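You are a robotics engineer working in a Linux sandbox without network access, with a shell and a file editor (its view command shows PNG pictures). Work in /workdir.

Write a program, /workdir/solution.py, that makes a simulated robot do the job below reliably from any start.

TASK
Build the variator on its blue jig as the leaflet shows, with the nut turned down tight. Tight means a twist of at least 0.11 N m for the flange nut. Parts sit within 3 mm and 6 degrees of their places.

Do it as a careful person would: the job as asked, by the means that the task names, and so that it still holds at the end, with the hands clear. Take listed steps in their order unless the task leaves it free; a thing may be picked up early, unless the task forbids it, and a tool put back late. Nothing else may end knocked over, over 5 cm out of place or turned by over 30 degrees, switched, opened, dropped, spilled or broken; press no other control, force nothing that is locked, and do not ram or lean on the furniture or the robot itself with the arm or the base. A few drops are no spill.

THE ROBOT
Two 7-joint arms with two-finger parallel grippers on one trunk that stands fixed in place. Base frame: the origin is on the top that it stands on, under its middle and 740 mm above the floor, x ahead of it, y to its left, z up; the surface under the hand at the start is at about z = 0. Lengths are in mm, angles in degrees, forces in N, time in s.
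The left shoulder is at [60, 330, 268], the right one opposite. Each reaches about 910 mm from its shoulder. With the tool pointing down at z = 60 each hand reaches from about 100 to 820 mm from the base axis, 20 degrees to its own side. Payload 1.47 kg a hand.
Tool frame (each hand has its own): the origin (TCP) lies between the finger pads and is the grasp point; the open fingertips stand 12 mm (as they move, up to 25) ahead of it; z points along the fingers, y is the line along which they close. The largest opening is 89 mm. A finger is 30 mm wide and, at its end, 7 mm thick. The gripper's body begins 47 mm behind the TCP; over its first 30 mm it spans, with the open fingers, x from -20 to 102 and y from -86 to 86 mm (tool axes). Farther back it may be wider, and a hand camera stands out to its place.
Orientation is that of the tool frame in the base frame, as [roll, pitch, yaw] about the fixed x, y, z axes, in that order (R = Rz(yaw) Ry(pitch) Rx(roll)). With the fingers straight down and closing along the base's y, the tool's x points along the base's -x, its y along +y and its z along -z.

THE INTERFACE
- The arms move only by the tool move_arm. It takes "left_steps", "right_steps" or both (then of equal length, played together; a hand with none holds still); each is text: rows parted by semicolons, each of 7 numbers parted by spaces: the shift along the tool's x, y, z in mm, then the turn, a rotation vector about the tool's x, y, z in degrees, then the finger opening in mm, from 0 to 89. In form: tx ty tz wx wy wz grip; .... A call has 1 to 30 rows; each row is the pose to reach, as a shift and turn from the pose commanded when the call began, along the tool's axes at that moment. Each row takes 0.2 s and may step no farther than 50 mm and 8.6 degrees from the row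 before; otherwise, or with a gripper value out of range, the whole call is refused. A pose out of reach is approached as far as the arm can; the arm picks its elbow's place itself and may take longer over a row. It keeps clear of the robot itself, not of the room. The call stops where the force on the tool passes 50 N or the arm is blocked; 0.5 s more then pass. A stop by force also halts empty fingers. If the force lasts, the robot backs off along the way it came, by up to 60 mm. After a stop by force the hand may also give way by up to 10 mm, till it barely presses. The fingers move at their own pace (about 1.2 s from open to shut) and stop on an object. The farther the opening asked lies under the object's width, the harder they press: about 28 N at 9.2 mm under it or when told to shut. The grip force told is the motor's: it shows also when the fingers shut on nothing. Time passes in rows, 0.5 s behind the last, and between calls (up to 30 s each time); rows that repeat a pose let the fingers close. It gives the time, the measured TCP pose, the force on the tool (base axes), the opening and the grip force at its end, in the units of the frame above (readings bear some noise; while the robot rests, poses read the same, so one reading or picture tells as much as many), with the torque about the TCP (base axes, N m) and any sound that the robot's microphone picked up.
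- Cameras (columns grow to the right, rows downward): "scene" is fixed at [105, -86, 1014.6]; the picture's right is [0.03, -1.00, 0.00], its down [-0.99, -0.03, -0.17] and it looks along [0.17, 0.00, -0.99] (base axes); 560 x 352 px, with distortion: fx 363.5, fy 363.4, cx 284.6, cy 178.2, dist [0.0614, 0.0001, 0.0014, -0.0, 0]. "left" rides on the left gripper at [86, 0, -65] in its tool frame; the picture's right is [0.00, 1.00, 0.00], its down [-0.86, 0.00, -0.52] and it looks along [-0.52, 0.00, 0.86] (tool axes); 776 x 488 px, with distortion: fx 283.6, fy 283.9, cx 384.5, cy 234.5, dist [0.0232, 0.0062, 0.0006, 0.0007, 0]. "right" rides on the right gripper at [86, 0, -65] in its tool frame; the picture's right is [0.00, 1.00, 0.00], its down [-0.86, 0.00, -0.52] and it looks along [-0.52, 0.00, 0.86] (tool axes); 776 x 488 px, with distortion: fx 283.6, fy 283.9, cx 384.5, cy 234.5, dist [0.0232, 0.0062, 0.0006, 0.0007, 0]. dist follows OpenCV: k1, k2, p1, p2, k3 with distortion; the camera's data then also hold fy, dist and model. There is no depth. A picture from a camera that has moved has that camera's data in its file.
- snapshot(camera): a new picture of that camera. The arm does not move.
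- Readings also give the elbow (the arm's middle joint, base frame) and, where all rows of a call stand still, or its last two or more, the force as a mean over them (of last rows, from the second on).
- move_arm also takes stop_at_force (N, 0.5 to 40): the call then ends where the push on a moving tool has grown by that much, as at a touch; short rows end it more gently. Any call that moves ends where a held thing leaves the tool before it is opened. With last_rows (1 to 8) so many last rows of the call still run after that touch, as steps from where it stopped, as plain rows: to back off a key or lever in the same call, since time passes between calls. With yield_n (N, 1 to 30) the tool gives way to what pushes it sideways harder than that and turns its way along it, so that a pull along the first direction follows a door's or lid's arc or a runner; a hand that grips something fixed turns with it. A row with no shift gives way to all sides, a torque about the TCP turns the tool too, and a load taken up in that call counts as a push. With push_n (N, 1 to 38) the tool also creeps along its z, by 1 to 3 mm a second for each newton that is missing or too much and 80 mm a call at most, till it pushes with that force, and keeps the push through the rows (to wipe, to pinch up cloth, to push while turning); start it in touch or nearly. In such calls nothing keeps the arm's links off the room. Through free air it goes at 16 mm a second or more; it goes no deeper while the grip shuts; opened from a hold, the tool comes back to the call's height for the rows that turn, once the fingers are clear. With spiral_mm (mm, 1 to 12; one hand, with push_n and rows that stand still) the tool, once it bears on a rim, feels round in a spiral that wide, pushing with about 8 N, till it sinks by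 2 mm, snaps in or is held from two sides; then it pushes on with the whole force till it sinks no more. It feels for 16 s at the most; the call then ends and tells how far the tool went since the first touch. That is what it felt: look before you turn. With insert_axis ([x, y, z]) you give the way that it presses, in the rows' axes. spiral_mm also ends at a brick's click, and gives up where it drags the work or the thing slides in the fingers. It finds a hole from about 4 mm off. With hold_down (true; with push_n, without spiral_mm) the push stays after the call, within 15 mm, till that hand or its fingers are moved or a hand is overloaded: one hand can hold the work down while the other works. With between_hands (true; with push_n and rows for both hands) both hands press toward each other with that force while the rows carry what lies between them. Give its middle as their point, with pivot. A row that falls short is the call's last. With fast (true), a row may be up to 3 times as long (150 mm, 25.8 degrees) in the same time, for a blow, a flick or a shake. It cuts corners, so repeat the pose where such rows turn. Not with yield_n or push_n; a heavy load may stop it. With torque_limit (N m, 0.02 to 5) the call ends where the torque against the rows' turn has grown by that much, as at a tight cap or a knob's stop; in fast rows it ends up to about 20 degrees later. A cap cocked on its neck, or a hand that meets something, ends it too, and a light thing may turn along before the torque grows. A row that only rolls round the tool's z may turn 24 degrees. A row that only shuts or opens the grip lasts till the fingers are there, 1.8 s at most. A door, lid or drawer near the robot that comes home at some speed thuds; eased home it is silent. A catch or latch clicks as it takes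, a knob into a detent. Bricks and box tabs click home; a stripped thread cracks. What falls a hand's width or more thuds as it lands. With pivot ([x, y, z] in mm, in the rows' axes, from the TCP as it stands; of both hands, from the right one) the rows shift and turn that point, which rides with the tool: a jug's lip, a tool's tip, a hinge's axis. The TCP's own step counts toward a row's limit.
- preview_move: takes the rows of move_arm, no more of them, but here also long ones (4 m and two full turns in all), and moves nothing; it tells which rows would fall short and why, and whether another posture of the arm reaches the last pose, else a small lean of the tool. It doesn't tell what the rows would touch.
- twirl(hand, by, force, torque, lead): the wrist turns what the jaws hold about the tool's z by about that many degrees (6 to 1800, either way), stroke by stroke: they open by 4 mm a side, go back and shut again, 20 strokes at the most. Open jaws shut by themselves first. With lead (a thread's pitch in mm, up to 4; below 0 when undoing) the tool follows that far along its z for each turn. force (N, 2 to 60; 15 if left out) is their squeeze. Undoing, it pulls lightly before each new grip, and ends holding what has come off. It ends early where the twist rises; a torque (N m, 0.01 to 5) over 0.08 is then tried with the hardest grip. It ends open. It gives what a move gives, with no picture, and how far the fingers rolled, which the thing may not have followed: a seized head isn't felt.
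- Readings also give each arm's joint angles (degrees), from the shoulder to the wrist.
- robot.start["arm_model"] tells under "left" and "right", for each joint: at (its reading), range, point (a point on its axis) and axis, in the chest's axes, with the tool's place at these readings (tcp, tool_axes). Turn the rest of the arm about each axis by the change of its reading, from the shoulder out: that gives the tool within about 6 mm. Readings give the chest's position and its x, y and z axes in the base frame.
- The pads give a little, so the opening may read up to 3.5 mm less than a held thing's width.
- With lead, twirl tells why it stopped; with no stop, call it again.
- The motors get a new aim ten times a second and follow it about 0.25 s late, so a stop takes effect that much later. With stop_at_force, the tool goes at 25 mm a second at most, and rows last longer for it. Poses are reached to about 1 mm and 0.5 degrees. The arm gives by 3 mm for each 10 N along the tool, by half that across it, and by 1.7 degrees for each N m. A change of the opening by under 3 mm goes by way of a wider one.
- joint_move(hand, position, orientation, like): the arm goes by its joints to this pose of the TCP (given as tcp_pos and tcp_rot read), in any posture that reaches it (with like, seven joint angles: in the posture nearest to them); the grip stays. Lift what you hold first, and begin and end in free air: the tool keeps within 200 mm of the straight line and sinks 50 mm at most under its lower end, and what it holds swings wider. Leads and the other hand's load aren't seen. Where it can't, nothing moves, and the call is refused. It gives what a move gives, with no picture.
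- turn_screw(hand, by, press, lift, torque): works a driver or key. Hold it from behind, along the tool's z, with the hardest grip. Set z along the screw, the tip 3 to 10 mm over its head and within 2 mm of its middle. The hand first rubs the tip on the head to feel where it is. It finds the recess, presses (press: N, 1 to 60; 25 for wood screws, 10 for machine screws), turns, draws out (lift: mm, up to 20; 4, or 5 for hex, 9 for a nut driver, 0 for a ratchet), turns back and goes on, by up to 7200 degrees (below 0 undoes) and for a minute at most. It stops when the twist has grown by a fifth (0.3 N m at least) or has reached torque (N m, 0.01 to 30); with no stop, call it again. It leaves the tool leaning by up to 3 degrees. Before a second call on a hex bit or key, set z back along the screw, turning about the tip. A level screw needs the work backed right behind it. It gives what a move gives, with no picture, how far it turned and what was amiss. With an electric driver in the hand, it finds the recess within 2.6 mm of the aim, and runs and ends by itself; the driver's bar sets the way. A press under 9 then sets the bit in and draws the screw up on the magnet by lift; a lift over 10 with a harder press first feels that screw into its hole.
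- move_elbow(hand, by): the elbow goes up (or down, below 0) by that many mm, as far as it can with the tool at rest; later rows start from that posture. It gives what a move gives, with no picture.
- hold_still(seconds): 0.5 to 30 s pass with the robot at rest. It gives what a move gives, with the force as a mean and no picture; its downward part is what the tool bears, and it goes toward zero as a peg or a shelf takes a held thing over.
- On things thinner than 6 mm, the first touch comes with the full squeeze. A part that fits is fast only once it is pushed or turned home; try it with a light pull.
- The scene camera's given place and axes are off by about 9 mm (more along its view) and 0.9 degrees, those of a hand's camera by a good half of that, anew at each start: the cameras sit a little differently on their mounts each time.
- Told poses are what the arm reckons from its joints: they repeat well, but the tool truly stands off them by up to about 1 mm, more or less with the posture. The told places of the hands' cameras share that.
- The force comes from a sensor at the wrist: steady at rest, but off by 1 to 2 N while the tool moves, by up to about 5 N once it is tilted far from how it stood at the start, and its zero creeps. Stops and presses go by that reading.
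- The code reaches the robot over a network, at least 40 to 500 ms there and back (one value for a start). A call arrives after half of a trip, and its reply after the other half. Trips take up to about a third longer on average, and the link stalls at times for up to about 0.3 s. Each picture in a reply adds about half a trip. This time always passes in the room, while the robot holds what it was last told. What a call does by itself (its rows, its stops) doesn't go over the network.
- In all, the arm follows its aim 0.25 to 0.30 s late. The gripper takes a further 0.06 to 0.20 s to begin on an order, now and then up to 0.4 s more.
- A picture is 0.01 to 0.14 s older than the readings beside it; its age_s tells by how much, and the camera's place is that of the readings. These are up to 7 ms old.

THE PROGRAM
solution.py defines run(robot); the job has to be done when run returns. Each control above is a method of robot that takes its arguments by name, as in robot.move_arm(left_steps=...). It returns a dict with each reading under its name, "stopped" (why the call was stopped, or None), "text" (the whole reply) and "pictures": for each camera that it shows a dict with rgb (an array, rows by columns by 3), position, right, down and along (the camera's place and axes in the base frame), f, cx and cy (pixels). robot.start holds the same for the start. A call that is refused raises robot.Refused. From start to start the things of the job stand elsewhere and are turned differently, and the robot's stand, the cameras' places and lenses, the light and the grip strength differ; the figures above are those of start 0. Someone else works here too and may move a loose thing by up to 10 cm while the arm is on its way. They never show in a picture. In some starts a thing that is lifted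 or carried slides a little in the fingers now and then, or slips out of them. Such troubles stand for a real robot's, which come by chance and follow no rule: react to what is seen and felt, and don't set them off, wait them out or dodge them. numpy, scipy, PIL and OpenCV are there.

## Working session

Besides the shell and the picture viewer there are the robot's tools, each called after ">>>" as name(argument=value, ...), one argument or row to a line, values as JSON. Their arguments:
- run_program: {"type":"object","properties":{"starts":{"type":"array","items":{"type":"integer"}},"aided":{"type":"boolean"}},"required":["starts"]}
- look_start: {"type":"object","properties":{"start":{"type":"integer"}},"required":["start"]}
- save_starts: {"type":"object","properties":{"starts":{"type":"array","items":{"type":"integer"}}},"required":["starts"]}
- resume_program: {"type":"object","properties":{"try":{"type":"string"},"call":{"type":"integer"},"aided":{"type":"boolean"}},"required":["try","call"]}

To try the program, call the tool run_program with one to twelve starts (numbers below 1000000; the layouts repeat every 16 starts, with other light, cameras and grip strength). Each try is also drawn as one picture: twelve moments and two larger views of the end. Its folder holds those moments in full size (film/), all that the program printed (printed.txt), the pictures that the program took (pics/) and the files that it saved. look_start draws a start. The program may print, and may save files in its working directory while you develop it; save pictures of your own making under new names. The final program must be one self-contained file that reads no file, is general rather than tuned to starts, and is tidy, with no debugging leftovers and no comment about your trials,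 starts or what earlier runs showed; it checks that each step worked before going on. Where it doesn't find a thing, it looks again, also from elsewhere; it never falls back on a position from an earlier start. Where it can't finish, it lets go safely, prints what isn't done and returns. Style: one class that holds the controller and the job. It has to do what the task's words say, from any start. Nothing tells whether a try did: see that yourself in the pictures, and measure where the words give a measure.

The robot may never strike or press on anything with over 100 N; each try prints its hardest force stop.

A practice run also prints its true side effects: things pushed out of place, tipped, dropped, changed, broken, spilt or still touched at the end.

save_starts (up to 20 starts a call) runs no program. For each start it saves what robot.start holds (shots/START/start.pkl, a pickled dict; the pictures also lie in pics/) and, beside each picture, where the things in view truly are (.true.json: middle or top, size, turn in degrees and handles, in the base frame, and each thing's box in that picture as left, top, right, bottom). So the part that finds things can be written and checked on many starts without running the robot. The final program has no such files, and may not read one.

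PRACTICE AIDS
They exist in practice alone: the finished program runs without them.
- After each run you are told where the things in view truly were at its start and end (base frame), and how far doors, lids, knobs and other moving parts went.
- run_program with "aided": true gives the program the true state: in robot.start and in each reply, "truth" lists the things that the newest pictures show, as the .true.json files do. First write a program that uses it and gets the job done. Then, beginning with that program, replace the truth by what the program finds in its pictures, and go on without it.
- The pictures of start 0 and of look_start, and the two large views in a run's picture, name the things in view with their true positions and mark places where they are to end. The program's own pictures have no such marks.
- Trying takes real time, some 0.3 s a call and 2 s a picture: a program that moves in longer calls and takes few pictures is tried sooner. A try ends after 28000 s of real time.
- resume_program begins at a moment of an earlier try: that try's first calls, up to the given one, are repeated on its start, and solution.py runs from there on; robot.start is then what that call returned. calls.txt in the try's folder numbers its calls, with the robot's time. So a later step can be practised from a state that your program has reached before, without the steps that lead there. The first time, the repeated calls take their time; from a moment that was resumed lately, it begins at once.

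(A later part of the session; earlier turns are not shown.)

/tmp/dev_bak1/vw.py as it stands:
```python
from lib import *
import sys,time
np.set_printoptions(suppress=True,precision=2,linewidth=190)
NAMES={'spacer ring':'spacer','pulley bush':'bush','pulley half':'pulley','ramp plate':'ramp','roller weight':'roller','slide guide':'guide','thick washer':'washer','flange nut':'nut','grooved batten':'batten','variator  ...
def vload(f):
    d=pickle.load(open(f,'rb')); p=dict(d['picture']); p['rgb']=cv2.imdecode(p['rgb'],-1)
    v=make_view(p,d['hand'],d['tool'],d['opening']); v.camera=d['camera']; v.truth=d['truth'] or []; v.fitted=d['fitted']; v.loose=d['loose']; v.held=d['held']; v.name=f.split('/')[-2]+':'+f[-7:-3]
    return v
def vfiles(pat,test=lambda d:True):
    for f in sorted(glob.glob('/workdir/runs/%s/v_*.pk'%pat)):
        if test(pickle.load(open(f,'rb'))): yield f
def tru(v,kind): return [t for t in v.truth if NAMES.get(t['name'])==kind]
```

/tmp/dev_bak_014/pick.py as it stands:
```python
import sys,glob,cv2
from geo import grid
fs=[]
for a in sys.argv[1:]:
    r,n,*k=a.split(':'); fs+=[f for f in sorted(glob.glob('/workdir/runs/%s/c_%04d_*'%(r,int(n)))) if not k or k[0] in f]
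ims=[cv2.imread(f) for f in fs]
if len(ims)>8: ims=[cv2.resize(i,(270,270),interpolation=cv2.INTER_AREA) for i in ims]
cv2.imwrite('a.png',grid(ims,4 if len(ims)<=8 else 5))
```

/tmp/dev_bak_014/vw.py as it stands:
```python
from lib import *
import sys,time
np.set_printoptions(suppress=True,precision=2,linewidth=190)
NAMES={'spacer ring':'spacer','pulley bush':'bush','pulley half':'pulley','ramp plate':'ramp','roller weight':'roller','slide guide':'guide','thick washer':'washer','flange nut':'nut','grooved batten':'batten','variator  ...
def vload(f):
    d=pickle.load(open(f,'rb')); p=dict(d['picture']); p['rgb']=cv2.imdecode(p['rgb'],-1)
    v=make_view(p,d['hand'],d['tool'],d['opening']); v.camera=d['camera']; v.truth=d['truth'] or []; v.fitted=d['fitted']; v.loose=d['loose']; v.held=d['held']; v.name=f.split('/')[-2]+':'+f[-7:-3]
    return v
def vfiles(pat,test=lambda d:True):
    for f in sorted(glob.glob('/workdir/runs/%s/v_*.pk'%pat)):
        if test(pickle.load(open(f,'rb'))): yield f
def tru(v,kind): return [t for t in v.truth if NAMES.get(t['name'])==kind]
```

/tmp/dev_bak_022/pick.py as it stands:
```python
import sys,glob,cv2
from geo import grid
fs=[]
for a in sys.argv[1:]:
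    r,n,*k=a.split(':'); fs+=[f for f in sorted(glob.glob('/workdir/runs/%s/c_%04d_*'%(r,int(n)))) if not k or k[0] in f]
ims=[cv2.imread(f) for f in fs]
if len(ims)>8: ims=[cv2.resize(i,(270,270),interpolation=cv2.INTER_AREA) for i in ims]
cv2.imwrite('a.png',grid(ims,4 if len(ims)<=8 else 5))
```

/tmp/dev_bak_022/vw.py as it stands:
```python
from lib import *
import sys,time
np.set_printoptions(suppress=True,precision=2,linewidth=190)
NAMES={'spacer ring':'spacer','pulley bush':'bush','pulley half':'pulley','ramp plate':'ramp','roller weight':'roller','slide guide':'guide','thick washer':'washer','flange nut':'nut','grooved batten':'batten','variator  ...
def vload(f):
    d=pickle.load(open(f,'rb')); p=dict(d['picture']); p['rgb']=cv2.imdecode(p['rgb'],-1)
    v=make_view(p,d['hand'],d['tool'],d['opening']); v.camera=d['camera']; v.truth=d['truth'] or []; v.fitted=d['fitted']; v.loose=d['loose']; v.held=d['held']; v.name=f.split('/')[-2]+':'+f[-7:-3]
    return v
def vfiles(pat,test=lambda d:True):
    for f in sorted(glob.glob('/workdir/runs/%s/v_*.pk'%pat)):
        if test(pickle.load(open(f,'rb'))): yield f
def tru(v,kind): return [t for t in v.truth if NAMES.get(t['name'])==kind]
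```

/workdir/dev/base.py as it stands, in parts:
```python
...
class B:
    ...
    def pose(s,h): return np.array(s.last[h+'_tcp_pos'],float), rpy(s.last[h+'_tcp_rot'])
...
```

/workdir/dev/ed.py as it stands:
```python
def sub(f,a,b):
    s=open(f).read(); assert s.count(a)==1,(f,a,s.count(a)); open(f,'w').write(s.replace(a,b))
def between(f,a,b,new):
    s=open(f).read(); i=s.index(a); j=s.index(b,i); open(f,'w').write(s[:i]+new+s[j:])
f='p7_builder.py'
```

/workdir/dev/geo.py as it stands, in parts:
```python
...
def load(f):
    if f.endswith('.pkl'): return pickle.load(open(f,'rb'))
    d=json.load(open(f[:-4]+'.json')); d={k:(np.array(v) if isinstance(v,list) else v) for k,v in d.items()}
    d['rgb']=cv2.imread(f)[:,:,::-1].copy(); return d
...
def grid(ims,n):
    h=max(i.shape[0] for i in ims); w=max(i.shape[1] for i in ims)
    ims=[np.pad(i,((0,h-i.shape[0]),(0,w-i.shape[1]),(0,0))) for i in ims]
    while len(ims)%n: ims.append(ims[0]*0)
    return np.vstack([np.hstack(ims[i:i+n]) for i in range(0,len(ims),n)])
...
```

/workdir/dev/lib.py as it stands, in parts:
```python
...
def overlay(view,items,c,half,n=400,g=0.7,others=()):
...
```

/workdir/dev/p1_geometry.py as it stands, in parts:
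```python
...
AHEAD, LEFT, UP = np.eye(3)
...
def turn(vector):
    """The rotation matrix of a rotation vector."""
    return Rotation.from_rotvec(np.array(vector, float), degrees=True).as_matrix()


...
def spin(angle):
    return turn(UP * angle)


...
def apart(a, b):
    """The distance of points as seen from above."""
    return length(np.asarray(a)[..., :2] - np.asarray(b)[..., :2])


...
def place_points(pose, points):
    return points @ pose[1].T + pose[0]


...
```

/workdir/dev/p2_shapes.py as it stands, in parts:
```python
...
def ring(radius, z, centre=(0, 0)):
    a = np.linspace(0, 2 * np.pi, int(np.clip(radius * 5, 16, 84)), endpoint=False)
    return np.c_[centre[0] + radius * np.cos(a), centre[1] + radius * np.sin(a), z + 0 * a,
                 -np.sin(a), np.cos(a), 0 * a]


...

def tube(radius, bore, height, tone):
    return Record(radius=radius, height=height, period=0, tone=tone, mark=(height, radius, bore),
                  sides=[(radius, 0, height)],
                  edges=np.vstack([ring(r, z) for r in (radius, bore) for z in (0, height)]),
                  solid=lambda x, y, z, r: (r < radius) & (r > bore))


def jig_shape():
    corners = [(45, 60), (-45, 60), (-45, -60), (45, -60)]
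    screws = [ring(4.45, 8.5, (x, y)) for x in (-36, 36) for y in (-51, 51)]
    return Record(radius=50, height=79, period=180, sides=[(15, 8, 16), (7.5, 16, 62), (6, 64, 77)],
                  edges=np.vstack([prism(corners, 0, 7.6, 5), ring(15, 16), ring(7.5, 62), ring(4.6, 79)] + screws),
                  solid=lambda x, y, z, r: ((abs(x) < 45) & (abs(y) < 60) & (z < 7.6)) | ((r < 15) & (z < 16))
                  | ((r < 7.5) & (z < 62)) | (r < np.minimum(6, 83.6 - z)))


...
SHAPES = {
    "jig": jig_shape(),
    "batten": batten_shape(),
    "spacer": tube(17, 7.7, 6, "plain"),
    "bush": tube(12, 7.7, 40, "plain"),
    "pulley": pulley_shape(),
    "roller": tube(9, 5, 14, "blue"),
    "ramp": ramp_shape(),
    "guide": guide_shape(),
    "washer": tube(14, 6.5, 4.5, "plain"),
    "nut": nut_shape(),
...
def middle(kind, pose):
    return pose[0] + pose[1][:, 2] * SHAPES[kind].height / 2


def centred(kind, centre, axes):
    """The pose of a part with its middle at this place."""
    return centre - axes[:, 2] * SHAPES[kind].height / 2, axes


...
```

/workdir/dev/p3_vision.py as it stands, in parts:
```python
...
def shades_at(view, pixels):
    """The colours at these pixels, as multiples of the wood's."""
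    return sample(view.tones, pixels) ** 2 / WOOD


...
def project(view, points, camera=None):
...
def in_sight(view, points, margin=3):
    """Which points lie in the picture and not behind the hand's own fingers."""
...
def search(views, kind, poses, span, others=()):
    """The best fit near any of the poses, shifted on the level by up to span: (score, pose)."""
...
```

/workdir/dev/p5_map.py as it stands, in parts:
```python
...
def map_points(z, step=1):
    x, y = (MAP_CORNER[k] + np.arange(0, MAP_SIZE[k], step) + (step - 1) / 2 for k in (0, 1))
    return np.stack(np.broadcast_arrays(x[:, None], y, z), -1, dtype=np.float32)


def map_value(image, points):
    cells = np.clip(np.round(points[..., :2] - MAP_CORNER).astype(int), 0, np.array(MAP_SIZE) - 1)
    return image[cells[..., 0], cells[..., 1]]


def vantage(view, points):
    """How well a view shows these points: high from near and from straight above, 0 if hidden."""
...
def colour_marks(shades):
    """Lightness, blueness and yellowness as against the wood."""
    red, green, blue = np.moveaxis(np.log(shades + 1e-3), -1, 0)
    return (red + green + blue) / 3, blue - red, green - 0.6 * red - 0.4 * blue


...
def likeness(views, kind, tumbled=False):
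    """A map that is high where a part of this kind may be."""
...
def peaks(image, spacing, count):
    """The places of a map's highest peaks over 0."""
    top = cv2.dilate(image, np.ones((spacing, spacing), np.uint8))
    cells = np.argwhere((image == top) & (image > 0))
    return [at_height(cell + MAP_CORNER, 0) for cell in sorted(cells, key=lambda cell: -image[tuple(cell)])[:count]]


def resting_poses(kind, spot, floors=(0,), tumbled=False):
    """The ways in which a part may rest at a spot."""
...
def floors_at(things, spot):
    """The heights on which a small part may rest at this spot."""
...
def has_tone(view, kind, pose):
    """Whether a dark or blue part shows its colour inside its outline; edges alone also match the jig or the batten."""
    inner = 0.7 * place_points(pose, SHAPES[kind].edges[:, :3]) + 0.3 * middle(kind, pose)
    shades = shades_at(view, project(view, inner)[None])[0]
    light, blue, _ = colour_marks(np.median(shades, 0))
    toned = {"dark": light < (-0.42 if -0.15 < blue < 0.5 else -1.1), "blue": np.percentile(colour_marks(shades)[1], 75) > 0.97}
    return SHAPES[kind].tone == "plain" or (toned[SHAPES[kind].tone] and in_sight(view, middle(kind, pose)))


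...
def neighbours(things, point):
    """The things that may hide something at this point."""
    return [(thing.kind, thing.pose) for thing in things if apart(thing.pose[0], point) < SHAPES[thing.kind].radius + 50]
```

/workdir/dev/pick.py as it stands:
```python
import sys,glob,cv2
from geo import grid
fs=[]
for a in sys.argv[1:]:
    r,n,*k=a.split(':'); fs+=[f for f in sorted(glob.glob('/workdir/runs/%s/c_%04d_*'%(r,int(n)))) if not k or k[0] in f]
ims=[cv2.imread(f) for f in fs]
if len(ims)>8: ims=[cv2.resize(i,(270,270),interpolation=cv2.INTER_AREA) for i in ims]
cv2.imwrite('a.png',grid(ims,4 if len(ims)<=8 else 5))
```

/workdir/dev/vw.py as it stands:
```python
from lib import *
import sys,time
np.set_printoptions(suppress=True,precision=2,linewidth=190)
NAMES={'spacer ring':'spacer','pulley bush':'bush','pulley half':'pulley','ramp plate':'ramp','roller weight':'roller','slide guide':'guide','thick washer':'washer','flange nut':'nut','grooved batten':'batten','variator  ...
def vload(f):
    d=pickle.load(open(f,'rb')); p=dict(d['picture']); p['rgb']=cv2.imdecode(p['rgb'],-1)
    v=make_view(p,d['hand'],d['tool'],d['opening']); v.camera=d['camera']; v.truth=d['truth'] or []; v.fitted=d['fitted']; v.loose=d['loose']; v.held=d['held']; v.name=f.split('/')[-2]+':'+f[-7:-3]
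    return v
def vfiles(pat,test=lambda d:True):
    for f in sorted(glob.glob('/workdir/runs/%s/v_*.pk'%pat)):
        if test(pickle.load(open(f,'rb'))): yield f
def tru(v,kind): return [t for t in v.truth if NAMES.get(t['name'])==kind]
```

```bash
cd /workdir/runs; for s in 33 36 37; do echo == $s; grep -v " mv \| jm " 025_start$s/log.txt | tail -32 | cut -c1-170; done; cat ../dev/lib.py | head -40
```

```text
== 33
764 1356s sight roller [462.05 -427.53 7.00] 0.00 0.80
765 1358s SEEK roller 1
769 1362s SEEK roller 2
773 1369s base pulley [299.84 -144.13 22.69] [-0.35 1.10 0.80] 174.50 0.80
773 1369s seated roller [274.98 -154.31 37.69] 1.07 -157.32 0.73
773 1369s base pulley [299.80 -144.53 22.49] [-0.04 -0.39 -0.20] 174.82 0.78
773 1369s seated roller [277.37 -157.39 37.49] 2.58 -152.23 0.45
796 1408s SEEK roller 10
801 1420s base pulley [300.50 -145.10 22.88] [0.70 -0.58 0.40] 174.43 0.83
801 1420s seated roller [277.35 -156.69 37.88] 1.49 -154.73 0.70
801 1420s base pulley [300.29 -145.27 21.97] [-0.22 -0.17 -0.91] 174.10 0.77
801 1420s seated roller [274.10 -157.54 36.97] 1.98 -158.48 0.31
825 1464s SEEK roller 10
830 1474s base pulley [300.20 -145.01 22.61] [-0.09 0.26 0.64] 174.44 0.81
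830 1474s seated roller [277.02 -156.52 37.61] 1.45 -155.24 0.64
830 1474s base pulley [300.55 -145.30 21.67] [0.35 -0.29 -0.95] 174.22 0.77
830 1474s seated roller [274.12 -157.46 36.67] 2.10 -157.18 0.34
854 1519s SEEK roller 10 [461.59 -427.48 7.00] [0.00 0.00 1.00] 0.74 [461.74 -427.51 7.00] [0.00 0.00 1.00] 0.74
854 1519s PLAN roller table_goals right 45.90 [473.81 -430.75 27.50] 165.00 -0.00
858 1530s sight roller [462.03 -427.61 7.00] 0.00 0.81
859 1531s SEEK roller 1
863 1536s SEEK roller 2
867 1542s base pulley [300.12 -144.14 22.97] [-0.43 1.16 1.30] 174.50 0.81
867 1542s seated roller [274.90 -154.48 37.97] 1.07 -156.80 0.70
867 1542s base pulley [300.10 -144.30 22.39] [-0.01 -0.17 -0.58] 173.59 0.79
867 1542s seated roller [278.08 -156.10 37.39] 2.89 -159.34 0.50
890 1582s SEEK roller 10
895 1593s base pulley [300.40 -145.19 22.36] [0.30 -0.88 -0.03] 174.60 0.82
895 1593s seated roller [277.09 -156.68 37.36] 1.26 -154.29 0.69
895 1593s base pulley [300.15 -144.87 22.00] [-0.25 0.32 -0.36] 174.06 0.78
895 1593s seated roller [274.62 -157.32 37.00] 1.69 -152.75 0.32
919 1637s SEEK roller 10
== 36
327 583s base pulley [299.95 -44.85 22.57] [-0.19 -0.34 0.10] 60.47 0.72
327 583s seated roller [275.83 -32.84 37.57] 1.43 148.23 0.28
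351 630s SEEK roller 10
356 641s base pulley [300.00 -44.52 22.49] [0.05 0.34 -0.08] 60.26 0.78
356 641s seated roller [276.33 -31.63 37.49] 0.55 148.99 0.46
356 641s base pulley [299.66 -45.05 22.38] [-0.34 -0.54 -0.11] 60.02 0.72
356 641s seated roller [278.72 -34.51 37.38] 3.84 150.21 0.26
380 687s SEEK roller 10
385 698s base pulley [300.08 -44.57 22.48] [0.42 0.49 0.10] 60.15 0.79
385 698s seated roller [276.43 -31.71 37.48] 0.62 148.45 0.47
385 698s base pulley [299.83 -44.83 22.39] [-0.25 -0.26 -0.09] 60.14 0.72
385 698s seated roller [275.85 -32.89 37.39] 1.60 146.12 0.25
409 744s SEEK roller 10 [439.53 103.66 7.00] [0.00 0.00 1.00] 0.80 [439.82 103.62 7.00] [0.00 0.00 1.00] 0.81
409 744s PLAN roller table_goals left 39.62 [442.15 94.93 27.50] 105.00 -0.00
412 754s sight roller [440.43 104.05 7.00] 0.00 0.83
413 756s SEEK roller 1
417 761s SEEK roller 2
421 768s base pulley [300.21 -44.61 22.55] [0.38 0.22 0.16] 60.06 0.78
421 768s seated roller [276.53 -31.69 37.55] 0.62 153.01 0.57
421 768s base pulley [299.95 -44.89 22.75] [-0.26 -0.28 0.20] 61.86 0.72
421 768s seated roller [279.27 -34.65 37.75] 4.00 152.12 0.35
445 814s SEEK roller 10
450 825s base pulley [300.00 -44.57 22.54] [0.05 0.32 -0.21] 59.94 0.78
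450 825s seated roller [276.27 -31.89 37.54] 0.92 151.32 0.60
450 825s base pulley [299.84 -45.03 22.58] [-0.15 -0.46 0.05] 60.27 0.71
450 825s seated roller [279.03 -34.64 37.58] 3.99 149.02 0.19
474 872s SEEK roller 10
479 882s base pulley [300.21 -44.48 22.39] [0.37 0.54 -0.19] 60.68 0.78
479 882s seated roller [276.88 -32.13 37.39] 0.89 151.57 0.57
479 882s base pulley [299.74 -45.00 22.52] [-0.48 -0.51 0.13] 60.14 0.73
479 882s seated roller [278.55 -34.36 37.52] 3.58 150.43 0.20
503 928s SEEK roller 10
== 37
38 82s checkpoint 0
38 82s PLAN spacer seat_goals left 2.54 [282.54 24.08 25.84] 135.00 -0.00
41 110s sight spacer [281.88 23.91 3.00] 0.00 0.72
44 117s sight spacer [281.75 23.88 2.88] 0.00 0.76
51 128s hold [-1.67 0.80 1.75] [0.00 -0.00 -0.00] 0.69
51 128s base jig [299.43 -145.48 0.04] [0.11 -0.14 0.04] 0.02 0.77
53 133s short spacer 0 0 42.29
54 141s SPIRAL spacer -3.31
59 147s seated spacer [299.73 -145.53 19.04] 0.30 20.02 0.61
59 147s checkpoint 1
59 147s PLAN bush seat_goals right 6.60 [398.03 -204.87 49.39] -150.00 -0.00
63 155s sight bush [399.14 -203.08 20.00] 0.00 0.85
66 161s sight bush [399.24 -203.33 19.93] 0.00 0.69
72 172s LOST bush [338.47 -192.32 87.27] 15.30
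74 174s SEEK bush 0
78 180s SEEK bush 2
82 189s seated bush [300.45 -144.15 42.04] 1.68 0.02 0.43
82 189s seated bush [296.79 -146.36 42.04] 2.78 40.02 0.24
105 234s SEEK bush 10
110 246s seated bush [300.97 -146.66 42.04] 1.94 55.02 0.38
110 246s seated bush [297.71 -143.34 42.04] 2.75 75.02 0.15
134 296s SEEK bush 10
import glob,pickle,json,os
_d=os.path.dirname(os.path.abspath(__file__))
for _f in sorted(glob.glob(_d+'/p[0-9]_*.py')): exec(compile(open(_f).read(),_f,'exec'))
from geo import gam,save,grid,load
def dview(d,hand=None,opening=89):
    tool=None
    if hand and 'tcp' in d: tool=(np.array(d['tcp'][hand][0],float),Rotation.from_euler('xyz',d['tcp'][hand][1],degrees=True).as_matrix())
    return make_view(d,hand,tool,opening)
def overlay(view,items,c,half,n=400,g=0.7,others=()):
    u0,v0=project(view,np.array(c,float)); s=n/2/(half*view.focal[0]/((np.array(c)-view.camera[0])@view.camera[1][:,2]))
    M=np.array([[s,0,n/2-s*u0],[0,s,n/2-s*v0]])
    im=gam(cv2.warpAffine((view.tones*np.float32(0.001))**2,M,(n,n),flags=cv2.INTER_CUBIC),g).copy()
    for kind,pose in items:
        pts,_=visible_edges(view,kind,pose,others)
        for u,v in project(view,place_points(pose,pts)):
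            cv2.circle(im,(int((s*(u-u0)+n/2)*16),int((s*(v-v0)+n/2)*16)),16,(255,0,0),-1,cv2.LINE_AA,4)
    return im
def rundir(s): return glob.glob(f'/workdir/runs/00[78]_start{s}')[0]
def views_of(s,names):
    out=[]
    for n in names:
        d=load(f'{rundir(s)}/{n}.pkl'); v=dview(d,d['hand']); v.truth=d['truth']; out.append(v)
    return out
```

```bash
cd /workdir/dev; cat t29.py | head -50; python - <<'E'
from vw import *
v=vload('/workdir/runs/025_start33/v_0858.pk')
for t in v.truth: print(t)
v=vload('/workdir/runs/025_start37/v_0078.pk')
for t in tru(v,'bush'): print(t)
E
ls /workdir/runs/025_start37/ | head -80
```

```text
from vw import *
import re
def blueness(v,pose):
    inner = 0.7 * place_points(pose, SHAPES['roller'].edges[:, :3]) + 0.3 * middle('roller', pose)
    return np.percentile(colour_marks(shades_at(v, project(v, inner)[None])[0])[1],[30,50,75])
def test(v,kind,seat,others):
    angles = range(0, 60, 5) if kind == "nut" else (0, -4, 4) if SHAPES[kind].period else (0,)
    steps=np.arange(-2,2.1,.4); shifts=np.array([(x,y,0) for x in steps for y in steps if np.hypot(x,y)<2.3])
    best=[]
    for a in angles:
        pose=centred(kind, middle(kind, seat), spin(a) @ seat[1]); s=score([v],kind,pose,shifts,others); best.append((s.max(),(pose[0]+shifts[s.argmax()],pose[1])))
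    return max(best,key=first)
out={}
for run in sorted(glob.glob('/workdir/runs/022_*')+glob.glob('/workdir/runs/014_*')+glob.glob('/workdir/runs/013_*')):
    if not os.path.exists(run+'/log.txt'): continue
    for l in open(run+'/log.txt'):
        if ' seated ' in l:
            n,kind=int(l.split()[0]),l.split()[3]; v=vload(run+'/v_%04d.pk'%n); c=np.array(re.findall(r'\[([^\]]*)\]',l)[0].split(),float)
            b=Builder.__new__(Builder); b.fitted=v.fitted; b.held=None; b.note=lambda *a,**k:None
            base,places=b.free_seats(kind)
            if base.kind=='pulley': b.measure_fitted(v,base)
            others=[(t.kind,t.pose) for t in v.fitted]
            if kind in('roller','guide'):
                for p in places:
                    seat=compose(base.pose,p); m,pose=test(v,kind,seat,others); pos=apart(middle(kind,seat),c)<10
                    out.setdefault((kind,pos),[]).append(np.r_[m,blueness(v,pose) if kind=='roller' else has_tone([v],kind,pose)])
            else:
                m=max(test(v,kind,compose(base.pose,p),others)[0] for p in places[:3 if SHAPES[kind].period==120 else 1]); out.setdefault((kind,True),[]).append([m])
                b.fitted=v.fitted+[Record(kind=kind,pose=centred(kind,c,spin(float(l.split()[-2]))))]; others=[(t.kind,t.pose) for t in b.fitted]
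                if kind!='nut':
                    k2=STEPS[STEPS.index(kind)+1]; base,places=b.free_seats(k2)
                    if k2 not in('roller','guide'): out.setdefault((k2,False),[]).append([max(test(v,k2,compose(base.pose,p),others)[0] for p in places[:3 if SHAPES[k2].period==120 else 1])])
for k in sorted(out): print(k,len(out[k]),np.percentile(out[k],[0,5,50,95,100],axis=0).T.round(2).tolist())
{'name': 'spacer ring', 'centre': [300.0, -145.0, 19.0], 'size': [34.0, 34.0, 6.0], 'yaw': 135.0, 'tilt': 0, 'foot_top_z': [16.0, 22.0]}
{'name': 'pulley bush', 'centre': [300.0, -145.0, 42.0], 'size': [24.0, 24.0, 40.0], 'yaw': 124.0, 'tilt': 0, 'foot_top_z': [22.0, 62.0]}
{'name': 'pulley half', 'centre': [301.0, -145.0, 39.0], 'size': [100.0, 100.0, 33.0], 'yaw': 144.0, 'tilt': 0, 'foot_top_z': [22.0, 55.0]}
{'name': 'ramp plate', 'centre': [355.0, 173.0, 11.0], 'size': [86.0, 85.0, 21.0], 'yaw': 81.0, 'tilt': 0, 'foot_top_z': [0.0, 21.0]}
{'name': 'roller weight', 'centre': [322.0, -160.0, 37.0], 'size': [18.0, 14.0, 18.0], 'yaw': -37.0, 'tilt': 10, 'foot_top_z': [27.0, 48.0]}
{'name': 'roller weight', 'centre': [298.0, -170.0, 37.0], 'size': [18.0, 14.0, 18.0], 'yaw': 86.0, 'tilt': 57, 'foot_top_z': [25.0, 50.0]}
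{'name': 'roller weight', 'centre': [324.0, -134.0, 37.0], 'size': [18.0, 14.0, 18.0], 'yaw': -155.0, 'tilt': 11, 'foot_top_z': [26.0, 47.0]}
{'name': 'roller weight', 'centre': [463.0, -428.0, 7.0], 'size': [18.0, 14.0, 18.0], 'yaw': -120.0, 'tilt': 90, 'foot_top_z': [0.0, 14.0]}
{'name': 'roller weight', 'centre': [303.0, -118.0, 37.0], 'size': [18.0, 14.0, 18.0], 'yaw': -95.0, 'tilt': 11, 'foot_top_z': [26.0, 47.0]}
{'name': 'roller weight', 'centre': [279.0, -129.0, 37.0], 'size': [18.0, 14.0, 18.0], 'yaw': -37.0, 'tilt': 8, 'foot_top_z': [27.0, 47.0]}
{'name': 'slide guide', 'centre': [396.0, -324.0, 9.0], 'size': [12.0, 12.0, 18.0], 'yaw': -90.0, 'tilt': 0, 'foot_top_z': [0.0, 18.0]}
{'name': 'slide guide', 'centre': [162.0, -175.0, 9.0], 'size': [12.0, 12.0, 18.0], 'yaw': -111.0, 'tilt': 0, 'foot_top_z': [0.0, 18.0]}
{'name': 'slide guide', 'centre': [192.0, -82.0, 9.0], 'size': [12.0, 12.0, 18.0], 'yaw': -64.0, 'tilt': 0, 'foot_top_z': [0.0, 18.0]}
{'name': 'thick washer', 'centre': [186.0, 32.0, 2.0], 'size': [28.0, 28.0, 4.0], 'yaw': 110.0, 'tilt': 0, 'foot_top_z': [0.0, 5.0]}
{'name': 'flange nut', 'centre': [123.0, -393.0, 7.0], 'size': [24.0, 24.0, 13.0], 'yaw': 77.0, 'tilt': 0, 'foot_top_z': [0.0, 13.0]}
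{'name': 'grooved batten', 'centre': [338.0, -410.0, 7.0], 'size': [44.0, 230.0, 13.0], 'yaw': -88.0, 'tilt': 0, 'foot_top_z': [0.0, 13.0]}
{'name': 'pulley bush', 'centre': [234.0, -218.0, 12.0], 'size': [24.0, 24.0, 40.0], 'yaw': -6.0, 'tilt': 90, 'foot_top_z': [-5.0, 29.0]}
c_0041_001_sight.jpg
c_0044_002_sight.jpg
c_0051_003_hold.jpg
c_0051_004_base.jpg
c_0059_005_seated.jpg
c_0063_006_sight.jpg
c_0066_007_sight.jpg
c_0082_008_seated.jpg
c_0082_009_seated.jpg
c_0110_010_seated.jpg
c_0110_011_seated.jpg
calls.txt
crops
film
film.png
log.txt
pics
printed.txt
solution.py
state_38.pk
state_59.pk
v_0003.pk
v_0005.pk
v_0008.pk
v_0012.pk
v_0016.pk
v_0018.pk
v_0020.pk
v_0024.pk
v_0026.pk
v_0028.pk
v_0032.pk
v_0034.pk
v_0036.pk
v_0038.pk
v_0041.pk
v_0044.pk
v_0051.pk
v_0059.pk
v_0063.pk
v_0066.pk
v_0076.pk
v_0078.pk
v_0080.pk
v_0082.pk
v_0084.pk
v_0086.pk
v_0088.pk
v_0092.pk
v_0097.pk
v_0099.pk
v_0101.pk
v_0105.pk
v_0108.pk
v_0110.pk
v_0113.pk
v_0115.pk
v_0117.pk
v_0121.pk
v_0126.pk
v_0128.pk
v_0130.pk
v_0134.pk
```

```bash
cd /workdir/dev; cat > t34.py <<'E'
from vw import *
ims=[]
c=np.array([234,-218,12.]); pose=centred('bush',c,spin(-6)@turn(AHEAD*90))
for n in (76,78,84,86,88,92,97,99):
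    v=vload('/workdir/runs/025_start37/v_%04d.pk'%n)
    if in_sight(v,c):
        m,p=search([v],'bush',resting_poses('bush',c,(0,),True),4)
        print(n,vantage(v,c),m,middle('bush',p),p[1][:,2])
        ims.append(overlay(v,[('bush',p)],c,60,360))
cv2.imwrite('a.png',grid(ims,4)[:,:,::-1])
views=[vload('/workdir/runs/025_start37/v_%04d.pk'%n) for n in (76,78)]
st=pickle.load(open('/workdir/runs/025_start37/state_59.pk','rb'))
room=st['room']; known=views[0].fitted+room.battens+views[0].loose
f=likeness(views,'bush',True)*room.table
print(map_value(f,c)); 
for s in peaks(f*(apart(map_points(0),np.array([338,-192,0]))<200),9,40): print(s,map_value(f,s),min(apart(s,middle(t.kind,t.pose)) for t in known),floors_at(known,s))
E
python t34.py
```

```text
76 0.616214659685148 0.4588374797316077 [ 234.81 -217.43   12.  ] [-0.11 -0.99  0.  ]
78 0.3694250772988569 0.8575295705501496 [ 234.59 -217.37   12.  ] [0.15 0.99 0.  ]
86 0.24305268075149788 0.6530369541165633 [ 234.9  -217.04   12.  ] [-0.12 -0.99  0.  ]
88 0.5442190219853628 0.5639999166489139 [ 236.49 -217.29   12.  ] [ 0.02 -1.    0.  ]
92 0.8507428944928818 0.8357944614230869 [ 234.73 -217.06   12.  ] [-0.11 -0.99  0.  ]
99 0.01954802090791976 0.6720704322434388 [ 233.44 -218.8    12.  ] [-0.11 -0.99  0.  ]
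0.46647438
[ 229. -240.    0.] 0.6275221 14.914929534924868 {np.int64(0)}
[ 246. -222.    0.] 0.624946 9.354924452932037 {np.float64(0.0)}
[ 266. -132.    0.] 0.61768675 36.04767910577187 {np.float64(8.0)}
[ 343. -364.    0.] 0.5789876 57.30566625686265 {np.float64(0.0), np.float64(13.0)}
[ 351. -377.    0.] 0.5730926 42.84492740785425 {np.float64(0.0), np.float64(8.0)}
[ 220. -134.    0.] 0.57023585 5.520992764083004 {np.float64(18.0)}
[369. -23.   0.] 0.5486791 6.5029512607959505 {np.int64(0)}
[ 286. -139.    0.] 0.5420679 14.913873906172949 {np.float64(22.0)}
[ 496. -216.    0.] 0.5389421 2.4831888833067324 {np.float64(18.0)}
[ 421. -300.    0.] 0.5372677 1.0918364497613695 {np.int64(0)}
[ 382. -387.    0.] 0.5370635 15.954385509123988 {np.float64(0.0)}
[ 446. -239.    0.] 0.53311634 1.7768636853618471 {np.float64(0.0), np.float64(18.0)}
[ 154. -145.    0.] 0.5213698 20.791803353793625 {np.float64(0.0)}
[ 498. -283.    0.] 0.50731885 66.76147471614026 {np.int64(0)}
[ 297. -377.    0.] 0.50231266 74.39808542560178 {np.float64(8.0)}
[346. -97.   0.] 0.49344668 67.05314510345337 {np.float64(8.0)}
[ 344. -197.    0.] 0.4711236 67.88621277841459 {np.float64(8.0)}
[264. -98.   0.] 0.4411625 59.24468549390725 {np.float64(8.0)}
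[ 537. -189.    0.] 0.39653763 46.66074069256877 {np.float64(0.0)}
[ 311. -151.    0.] 0.396279 12.524258633095592 {np.float64(62.0), np.float64(22.0)}
[ 537. -211.    0.] 0.38507226 38.909846201837084 {np.float64(0.0)}
[ 536. -219.    0.] 0.3708373 37.8999054859391 {np.float64(0.0)}
[ 536. -164.    0.] 0.35676196 63.47853426288634 {np.int64(0)}
[ 535. -158.    0.] 0.33695167 67.85291667598915 {np.int64(0)}
[ 306. -208.    0.] 0.32674783 62.69387942676253 {np.float64(0.0), np.float64(8.0)}
[488. -60.   0.] 0.31918815 22.15739535799376 {np.float64(0.0)}
[ 533. -236.    0.] 0.28384268 40.518102021954526 {np.float64(0.0)}
[ 533. -148.    0.] 0.28190404 75.5162959471373 {np.int64(0)}
[301. -85.   0.] 0.27104297 60.50226036759111 {np.float64(8.0)}
[ 233. -362.    0.] 0.21050334 67.80281983856992 {np.float64(0.0)}
[398. -60.   0.] 0.17440769 51.595629870413426 {np.int64(0)}
[ 259. -332.    0.] 0.16553941 93.86911304564096 {np.float64(0.0)}
[ 183. -188.    0.] 0.1469307 61.349544117155624 {np.int64(0)}
[ 186. -181.    0.] 0.13796088 53.81595356254268 {np.float64(0.0)}
[ 183. -229.    0.] 0.11554271 38.71390641262972 {np.int64(0)}
[ 183. -162.    0.] 0.11547217 41.324347644478564 {np.float64(0.0)}
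[ 150. -253.    0.] 0.11464769 66.75055918174552 {np.int64(0)}
[421. -75.   0.] 0.11275363 77.46810066257413 {np.int64(0)}
[ 448. -341.    0.] 0.10758084 48.141993961326875 {np.int64(0)}
[ 417. -357.    0.] 0.10649711 55.50034667585435 {np.int64(0)}
```

View /workdir/dev/a.png

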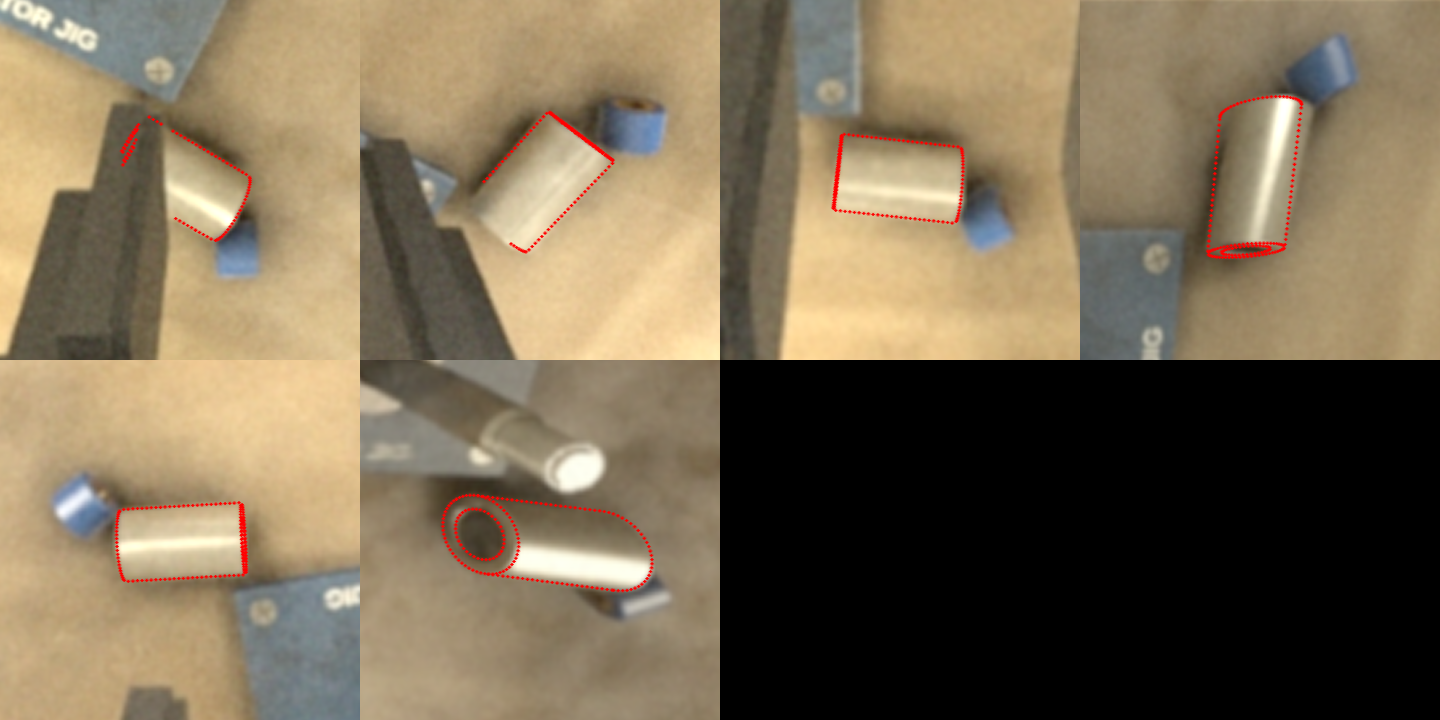

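```bash
cd /workdir/runs; grep -n "PLAN\|sight\|MISSED\|LOST\|SEEK\|JAM\|BLOCK" 025_start36/log.txt | sed -n 1,60p | cut -c1-170; for r in 02[1-5]*; do grep -H "LOST" $r/log.txt | cut -c1-100; done
```

```text
28:40 78s PLAN roller table_goals left 22.16 [260.47 -21.61 41.84] 10.82 15.00
32:44 111s sight roller [277.42 -18.63 17.00] 8.43 0.87
35:47 117s sight roller [277.60 -18.58 17.25] 8.28 0.82
49:60 142s PLAN spacer seat_goals left 2.73 [345.01 87.14 25.84] 120.00 -0.00
52:63 146s sight spacer [344.86 87.65 3.00] 0.00 0.65
55:66 153s sight spacer [344.79 87.63 2.52] 0.00 0.71
75:81 190s PLAN bush seat_goals left 2.03 [161.38 -0.58 49.39] 105.00 -0.00
78:84 194s sight bush [161.45 -1.03 20.00] 0.00 0.84
81:87 199s sight bush [161.43 -1.03 19.86] 0.00 0.74
99:101 219s PLAN pulley seat_goals left 6.11 [446.41 -37.15 40.64] 124.50 -0.00
102:104 223s sight pulley [446.85 -36.82 16.50] 5.01 0.83
105:107 229s sight pulley [446.84 -36.89 17.03] 5.03 0.83
123:121 250s PLAN roller seat_goals left 7.93 [442.15 94.00 39.16] 179.80 -25.00
126:124 255s sight roller [442.19 93.73 9.00] -179.99 0.73
129:127 259s sight roller [442.46 93.78 9.00] 179.80 0.77
153:145 284s PLAN roller seat_goals left 10.24 [226.69 1.56 38.84] 133.23 -10.00
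157:149 291s sight roller [222.10 6.00 9.00] 128.43 0.78
160:152 297s sight roller [222.04 5.96 8.81] 128.04 0.75
180:167 319s PLAN roller seat_goals left 11.23 [172.00 -55.41 39.16] 50.00 -25.00
183:170 323s sight roller [168.53 -56.86 9.00] 49.57 0.76
186:173 327s sight roller [168.61 -56.73 8.94] 49.72 0.81
208:190 353s PLAN roller seat_goals left 14.03 [218.33 55.00 39.16] -151.60 -25.00
211:193 358s sight roller [218.15 56.96 9.00] 27.85 0.76
214:196 362s sight roller [218.17 56.73 9.03] 26.86 0.79
236:213 388s PLAN roller seat_goals right 20.48 [278.28 -180.65 33.84] -156.27 15.00
241:218 397s sight roller [262.64 -188.01 9.00] 24.63 0.83
244:221 404s sight roller [262.57 -187.96 8.92] 24.67 0.78
264:236 425s PLAN roller table_goals right 43.46 [208.21 -60.71 27.50] -30.00 -0.00
267:239 431s sight roller [216.19 -61.14 7.00] 0.00 0.34
270:242 438s sight roller [218.30 -62.77 7.04] 0.00 0.27
291:262 469s PLAN roller seat_goals right 17.34 [443.79 92.51 39.16] -89.67 -25.00
301:272 483s sight roller [442.79 93.98 9.00] -81.26 0.52
304:275 487s sight roller [442.79 94.11 9.00] -77.89 0.37
308:278 493s MISSED 0.00
312:281 497s SEEK roller 0
316:286 504s SEEK roller 2
339:314 554s SEEK roller 10 [439.56 103.68 7.00] [0.00 0.00 1.00] 0.81 [439.45 103.78 7.00] [0.00 0.00 1.00] 0.80
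340:314 554s PLAN roller table_goals left 39.10 [448.56 103.68 27.50] 180.00 -0.00
344:318 570s sight roller [440.57 103.91 7.00] 0.00 0.86
346:319 571s SEEK roller 1
349:323 576s SEEK roller 2
372:351 630s SEEK roller 10
396:380 687s SEEK roller 10
420:409 744s SEEK roller 10 [439.53 103.66 7.00] [0.00 0.00 1.00] 0.80 [439.82 103.62 7.00] [0.00 0.00 1.00] 0.81
421:409 744s PLAN roller table_goals left 39.62 [442.15 94.93 27.50] 105.00 -0.00
424:412 754s sight roller [440.43 104.05 7.00] 0.00 0.83
426:413 756s SEEK roller 1
429:417 761s SEEK roller 2
452:445 814s SEEK roller 10
476:474 872s SEEK roller 10
500:503 928s SEEK roller 10
022_start18/log.txt:70 140s LOST spacer [163.57 149.22 34.67] 21.60
022_start18/log.txt:299 488s LOST ramp [311.07 160.30 73.73] 24.50
022_start18/log.txt:489 771s LOST nut [203.74 -93.03 67.08] 6.50
022_start29/log.txt:153 263s LOST roller [171.03 -119.63 77.11] 1.10
022_start29/log.txt:196 327s LOST roller [355.60 -159.19 77.42] 1.90
022_start29/log.txt:310 495s LOST ramp [315.46 129.09 72.86] 24.70
022_start29/log.txt:437 687s LOST washer [241.54 70.81 64.01] 16.30
025_start33/log.txt:91 188s LOST spacer [264.82 64.43 63.17] 21.60
025_start34/log.txt:360 575s LOST washer [416.24 -201.11 45.60] 15.60
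025_start35/log.txt:114 234s LOST pulley [199.01 -38.73 78.86] 22.00
025_start37/log.txt:72 172s LOST bush [338.47 -192.32 87.27] 15.30
025_start6/log.txt:178 297s LOST roller [321.39 -75.74 76.95] 2.00
```

```bash
cd /workdir/dev; sed -n 264,300p ../runs/025_start36/log.txt | cut -c1-170; python - <<'E'
from vw import *
for n in (3,5,8,12,239,242):
    try: v=vload('/workdir/runs/025_start36/v_%04d.pk'%n)
    except: continue
    print(n,[(t['centre'],t['tilt'],t['yaw']) for t in tru(v,'roller')])
st=pickle.load(open('/workdir/runs/025_start36/'+sorted(glob.glob('/workdir/runs/025_start36/state_*'),key=lambda s:int(s.split('_')[-1][:-3]))[0].split('/')[-1],'rb'))
for p in st['loose']: print(p.kind,middle(p.kind,p.pose),p.pose[1][:,2],p.merit)
E
python pick.py 025_start36:239 025_start36:242 025_start36:272 025_start36:275
```

```text
236 425s PLAN roller table_goals right 43.46 [208.21 -60.71 27.50] -30.00 -0.00
237 429s mv right [299.46 -20.85 124.45] [-0.26 -0.35 0.25] [0.60 0.80 -0.20] 26.60 
238 431s jm right [50 -21 0 157 -0 44 -100] [50 -22 1 158 0 44 -100] None
239 431s sight roller [216.19 -61.14 7.00] 0.00 0.34
240 435s mv right [208.40 -56.64 120.50] [0.10 -0.06 -0.70] [0.50 0.00 0.40] 26.60 
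241 438s mv right [208.40 -56.64 67.50] [0.20 -0.36 0.10] [0.30 -0.30 0.30] 26.60 
242 438s sight roller [218.30 -62.77 7.04] 0.00 0.27
243 439s mv right [210.50 -58.27 67.54] [-0.20 0.47 -0.24] [0.50 -0.30 0.40] 26.60 
244 441s mv right [210.50 -58.27 27.54] [-0.40 -0.43 -0.14] [0.60 -0.70 0.10] 26.60 
245 442s mv right [210.50 -58.27 27.54] [-0.40 -0.43 -0.04] [0.40 -0.50 0.20] 17.80 
246 444s mv right [210.50 -58.27 47.54] [-0.20 -0.13 -0.14] [0.20 -0.20 -0.50] 17.80 
247 445s mv right [210.50 -58.27 122.46] [-0.40 -0.33 0.54] [0.70 -0.30 0.00] 17.80 
248 448s jm right [54 -21 5 151 -31 51 -35] [53 -22 6 152 -30 51 -35] None
249 449s jm right [56 -16 5 148 -39 53 -13] [54 -16 6 148 -39 52 -13] None
250 450s jm right [57 -10 4 145 -47 54 10] [56 -10 5 144 -47 54 10] None
251 452s jm right [59 -4 3 141 -56 55 33] [55 -5 8 141 -56 55 33] None
252 453s jm right [61 1 3 138 -64 56 55] [54 1 9 138 -64 56 56] None
253 454s jm right [62 7 2 134 -73 58 78] [55 7 9 134 -74 58 79] None
254 456s jm right [64 13 1 131 -81 59 101] [64 13 2 131 -81 59 101] None
255 457s jm right [66 18 1 128 -90 60 123] [65 18 2 128 -90 60 123] None
256 458s jm right [68 24 0 124 -98 61 146] [66 24 2 124 -99 62 146] None
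257 459s mv right [428.40 94.50 121.43] [0.00 -0.30 0.57] [1.50 -1.20 -1.80] 17.80 
258 464s mv right [428.40 94.50 38.43] [0.10 0.00 0.37] [1.70 -1.20 -1.50] 17.80 
259 465s mv right [428.40 94.50 24.43] [-0.70 0.60 0.27] [1.70 -1.10 -1.60] 17.80 
260 466s mv right [428.40 94.50 24.43] [0.00 -0.10 0.27] [1.30 -1.20 -1.50] 26.30 
261 467s mv right [428.40 94.50 44.43] [0.20 -0.40 0.07] [1.80 -1.10 -1.70] 26.30 
262 469s mv right [428.40 94.50 117.82] [-0.30 -0.50 -0.42] [1.50 -1.50 -1.70] 26.30 
262 469s PLAN roller seat_goals right 17.34 [443.79 92.51 39.16] -89.67 -25.00
263 471s mv right [428.40 94.50 117.82] [0.10 -0.60 -0.22] [1.60 -1.20 -1.70] 23.30 
264 472s jm right [64 17 4 121 -87 58 128] [63 17 5 121 -87 58 128] None
265 473s jm right [63 10 5 117 -75 54 109] [61 10 8 117 -75 54 108] None
266 475s jm right [62 3 7 113 -63 49 90] [60 3 10 113 -63 50 90] None
267 476s jm right [59 6 5 114 -43 46 57] [55 6 9 114 -44 46 57] None
268 478s jm right [55 9 4 115 -23 42 24] [49 9 10 115 -25 43 25] None
269 479s jm right [51 12 3 116 -4 39 -9] [51 12 3 116 -4 39 -9] None
270 481s jm right [48 14 1 117 16 35 -42] [48 15 1 117 16 35 -42] None
271 483s jm right [44 17 0 118 36 31 -75] [41 18 3 118 34 31 -74] None
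5 [([219.0, 57.0, 9.0], 0, -153.0), ([169.0, -57.0, 9.0], 0, 48.0), ([262.0, -187.0, 9.0], 0, -155.0), ([278.0, -19.0, 17.0], 0, 9.0), ([223.0, 5.0, 9.0], 0, 128.0), ([215.0, -66.0, 9.0], 0, 69.0)]
239 [([277.0, -58.0, 37.0], 9, 31.0), ([323.0, -32.0, 37.0], 3, -149.0), ([300.0, -19.0, 37.0], 34, -89.0), ([323.0, -58.0, 37.0], 34, 150.0), ([301.0, -72.0, 37.0], 35, 90.0), ([215.0, -66.0, 9.0], 0, 69.0)]
242 [([277.0, -58.0, 37.0], 9, 31.0), ([323.0, -32.0, 37.0], 3, -149.0), ([300.0, -19.0, 37.0], 34, -89.0), ([323.0, -58.0, 37.0], 34, 150.0), ([301.0, -72.0, 37.0], 35, 90.0), ([215.0, -66.0, 9.0], 0, 69.0)]
pulley [446.41 -37.15  16.5 ] [0. 0. 1.] 0.6072033872082381
ramp [381.98 200.07  10.5 ] [0. 0. 1.] 0.701969302148682
washer [128.39 109.82   2.25] [0. 0. 1.] 0.8779537447944815
spacer [345.01  87.14   3.  ] [0. 0. 1.] 0.6646547256416923
bush [161.38  -0.58  20.  ] [0. 0. 1.] 0.5389459700822159
nut [ 506.5  -384.74    6.5 ] [0. 0. 1.] 0.6076253694308862
roller [ 262.43 -187.62    9.  ] [ 0.4  -0.92  0.  ] 0.6787822189477021
roller [223.13   5.35   9.  ] [0.73 0.68 0.  ] 0.6220843440037345
roller [220.7   56.28   9.  ] [ 0.48 -0.88  0.  ] 0.5459354509879869
roller [170.27 -57.48   9.  ] [ 0.77 -0.64  0.  ] 0.5187361813264975
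roller [216.   -65.21   7.  ] [0. 0. 1.] 0.5155537577963344
roller [277.48 -18.35  17.  ] [ 0.19 -0.98  0.  ] 0.6649645262341398
guide [ 225.8 -178.2    9. ] [0. 0. 1.] 0.6360815855217827
guide [ 368.06 -374.59    9.  ] [0. 0. 1.] 0.6460482083124314
guide [ 358.29 -138.16    9.  ] [0. 0. 1.] 0.5698466942716526
```

View /workdir/dev/a.png

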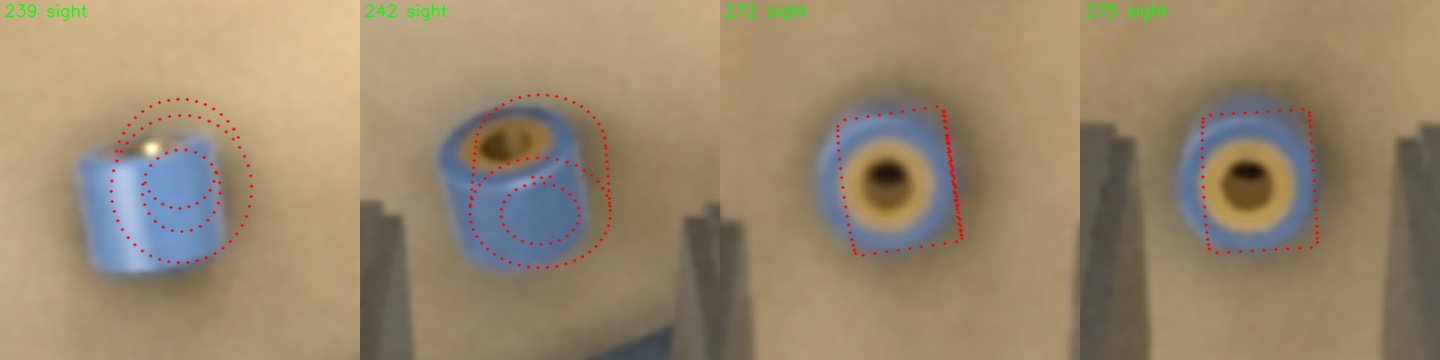

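```bash
cd /workdir/dev; cp -r /workdir/dev /tmp/dev_bak_025 2>/dev/null; python - <<'E'
from ed import *
g='p2_shapes.py'
between(g,'def tube(','def jig_shape','''def tube(radii, height, tone):
    """The radii are those of the rings on its end faces, from the outer wall to the bore."""
    return Record(radius=radii[0], height=height, period=0, tone=tone, mark=(height, *radii),
                  sides=[(radii[0], 0, height)], edges=np.vstack([ring(r, z) for r in radii for z in (0, height)]),
                  solid=lambda x, y, z, r: (r < radii[0]) & (r > radii[-1]))


''')
sub(g,'tube(17, 7.7, 6,','tube((17, 7.7), 6,')
sub(g,'tube(12, 7.7, 40,','tube((12, 7.7), 40,')
sub(g,'tube(9, 5, 14,','tube((9, 6, 3.1), 14,')
sub(g,'tube(14, 6.5, 4.5,','tube((14, 6.5), 4.5,')
g='p5_map.py'
sub(g,'''    inner = 0.7 * place_points(pose, SHAPES[kind].edges[:, :3]) + 0.3 * middle(kind, pose)
    shades = shades_at(view, project(view, inner)[None])[0]
''','''    share = 0.7 if kind == "guide" else 0.85
    inner = share * place_points(pose, SHAPES[kind].edges[:, :3]) + (1 - share) * middle(kind, pose)
    shades = shades_at(view, project(view, inner)[None])[0]
''')
E
cat > t35.py <<'E'
from vw import *
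import re
def blue(v,pose,share,q):
    e=SHAPES['roller'].edges[:, :3]; e=e[np.hypot(e[:,0],e[:,1])>8]
    e=np.vstack([e*[1,1,0]+[0,0,z] for z in (0,7,14)])
    inner = share * place_points(pose, e) + (1-share) * middle('roller', pose)
    return np.percentile(colour_marks(shades_at(v, project(v, inner)[None])[0])[1],q)
out={}
for run in sorted(glob.glob('/workdir/runs/025_*')+glob.glob('/workdir/runs/022_*')):
    k=0
    for l in open(run+'/log.txt'):
        if ' sight roller' in l:
            n=int(l.split()[0]); v=vload(run+'/v_%04d.pk'%n); c=np.array(re.findall(r'\[([^\]]*)\]',l)[0].split(),float)
            ts=[t for t in tru(v,'roller') if apart(t['centre'],c)<8]
            if not ts: continue
            t=ts[0]; stand=abs(t['centre'][2]-7)<.6
            k+=1
            if not stand and k%3: continue
            floor=t['centre'][2]-(7 if stand else 9)
            others=neighbours([x for x in v.fitted+v.loose if apart(middle(x.kind,x.pose),c)>10],c)
            ps=resting_poses('roller',c,(floor,))
            a=search([v],'roller',ps[:1],5,others); b=search([v],'roller',ps[1:],5,others)
            good,bad=(a,b) if stand else (b,a)
            out.setdefault(stand,[]).append([good[0],bad[0],good[0]-bad[0],blue(v,good[1],.85,50),blue(v,good[1],.85,75),blue(v,good[1],.7,75)])
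for k in out: print(k,len(out[k])); print(np.percentile(out[k],[0,5,50,95,100],axis=0).T.round(2))
E
python t35.py
```

```text
False 64
[[0.65 0.74 0.8  0.83 0.86]
 [0.29 0.33 0.39 0.45 0.47]
 [0.24 0.33 0.4  0.48 0.49]
 [1.02 1.09 1.23 1.35 1.42]
 [1.1  1.2  1.31 1.45 1.49]
 [1.18 1.25 1.39 1.54 1.55]]
True 15
[[0.85 0.85 0.86 0.9  0.91]
 [0.54 0.54 0.57 0.63 0.67]
 [0.22 0.25 0.29 0.35 0.35]
 [0.89 0.98 1.1  1.26 1.3 ]
 [1.01 1.09 1.18 1.34 1.38]
 [0.75 0.79 0.94 1.16 1.18]]
```

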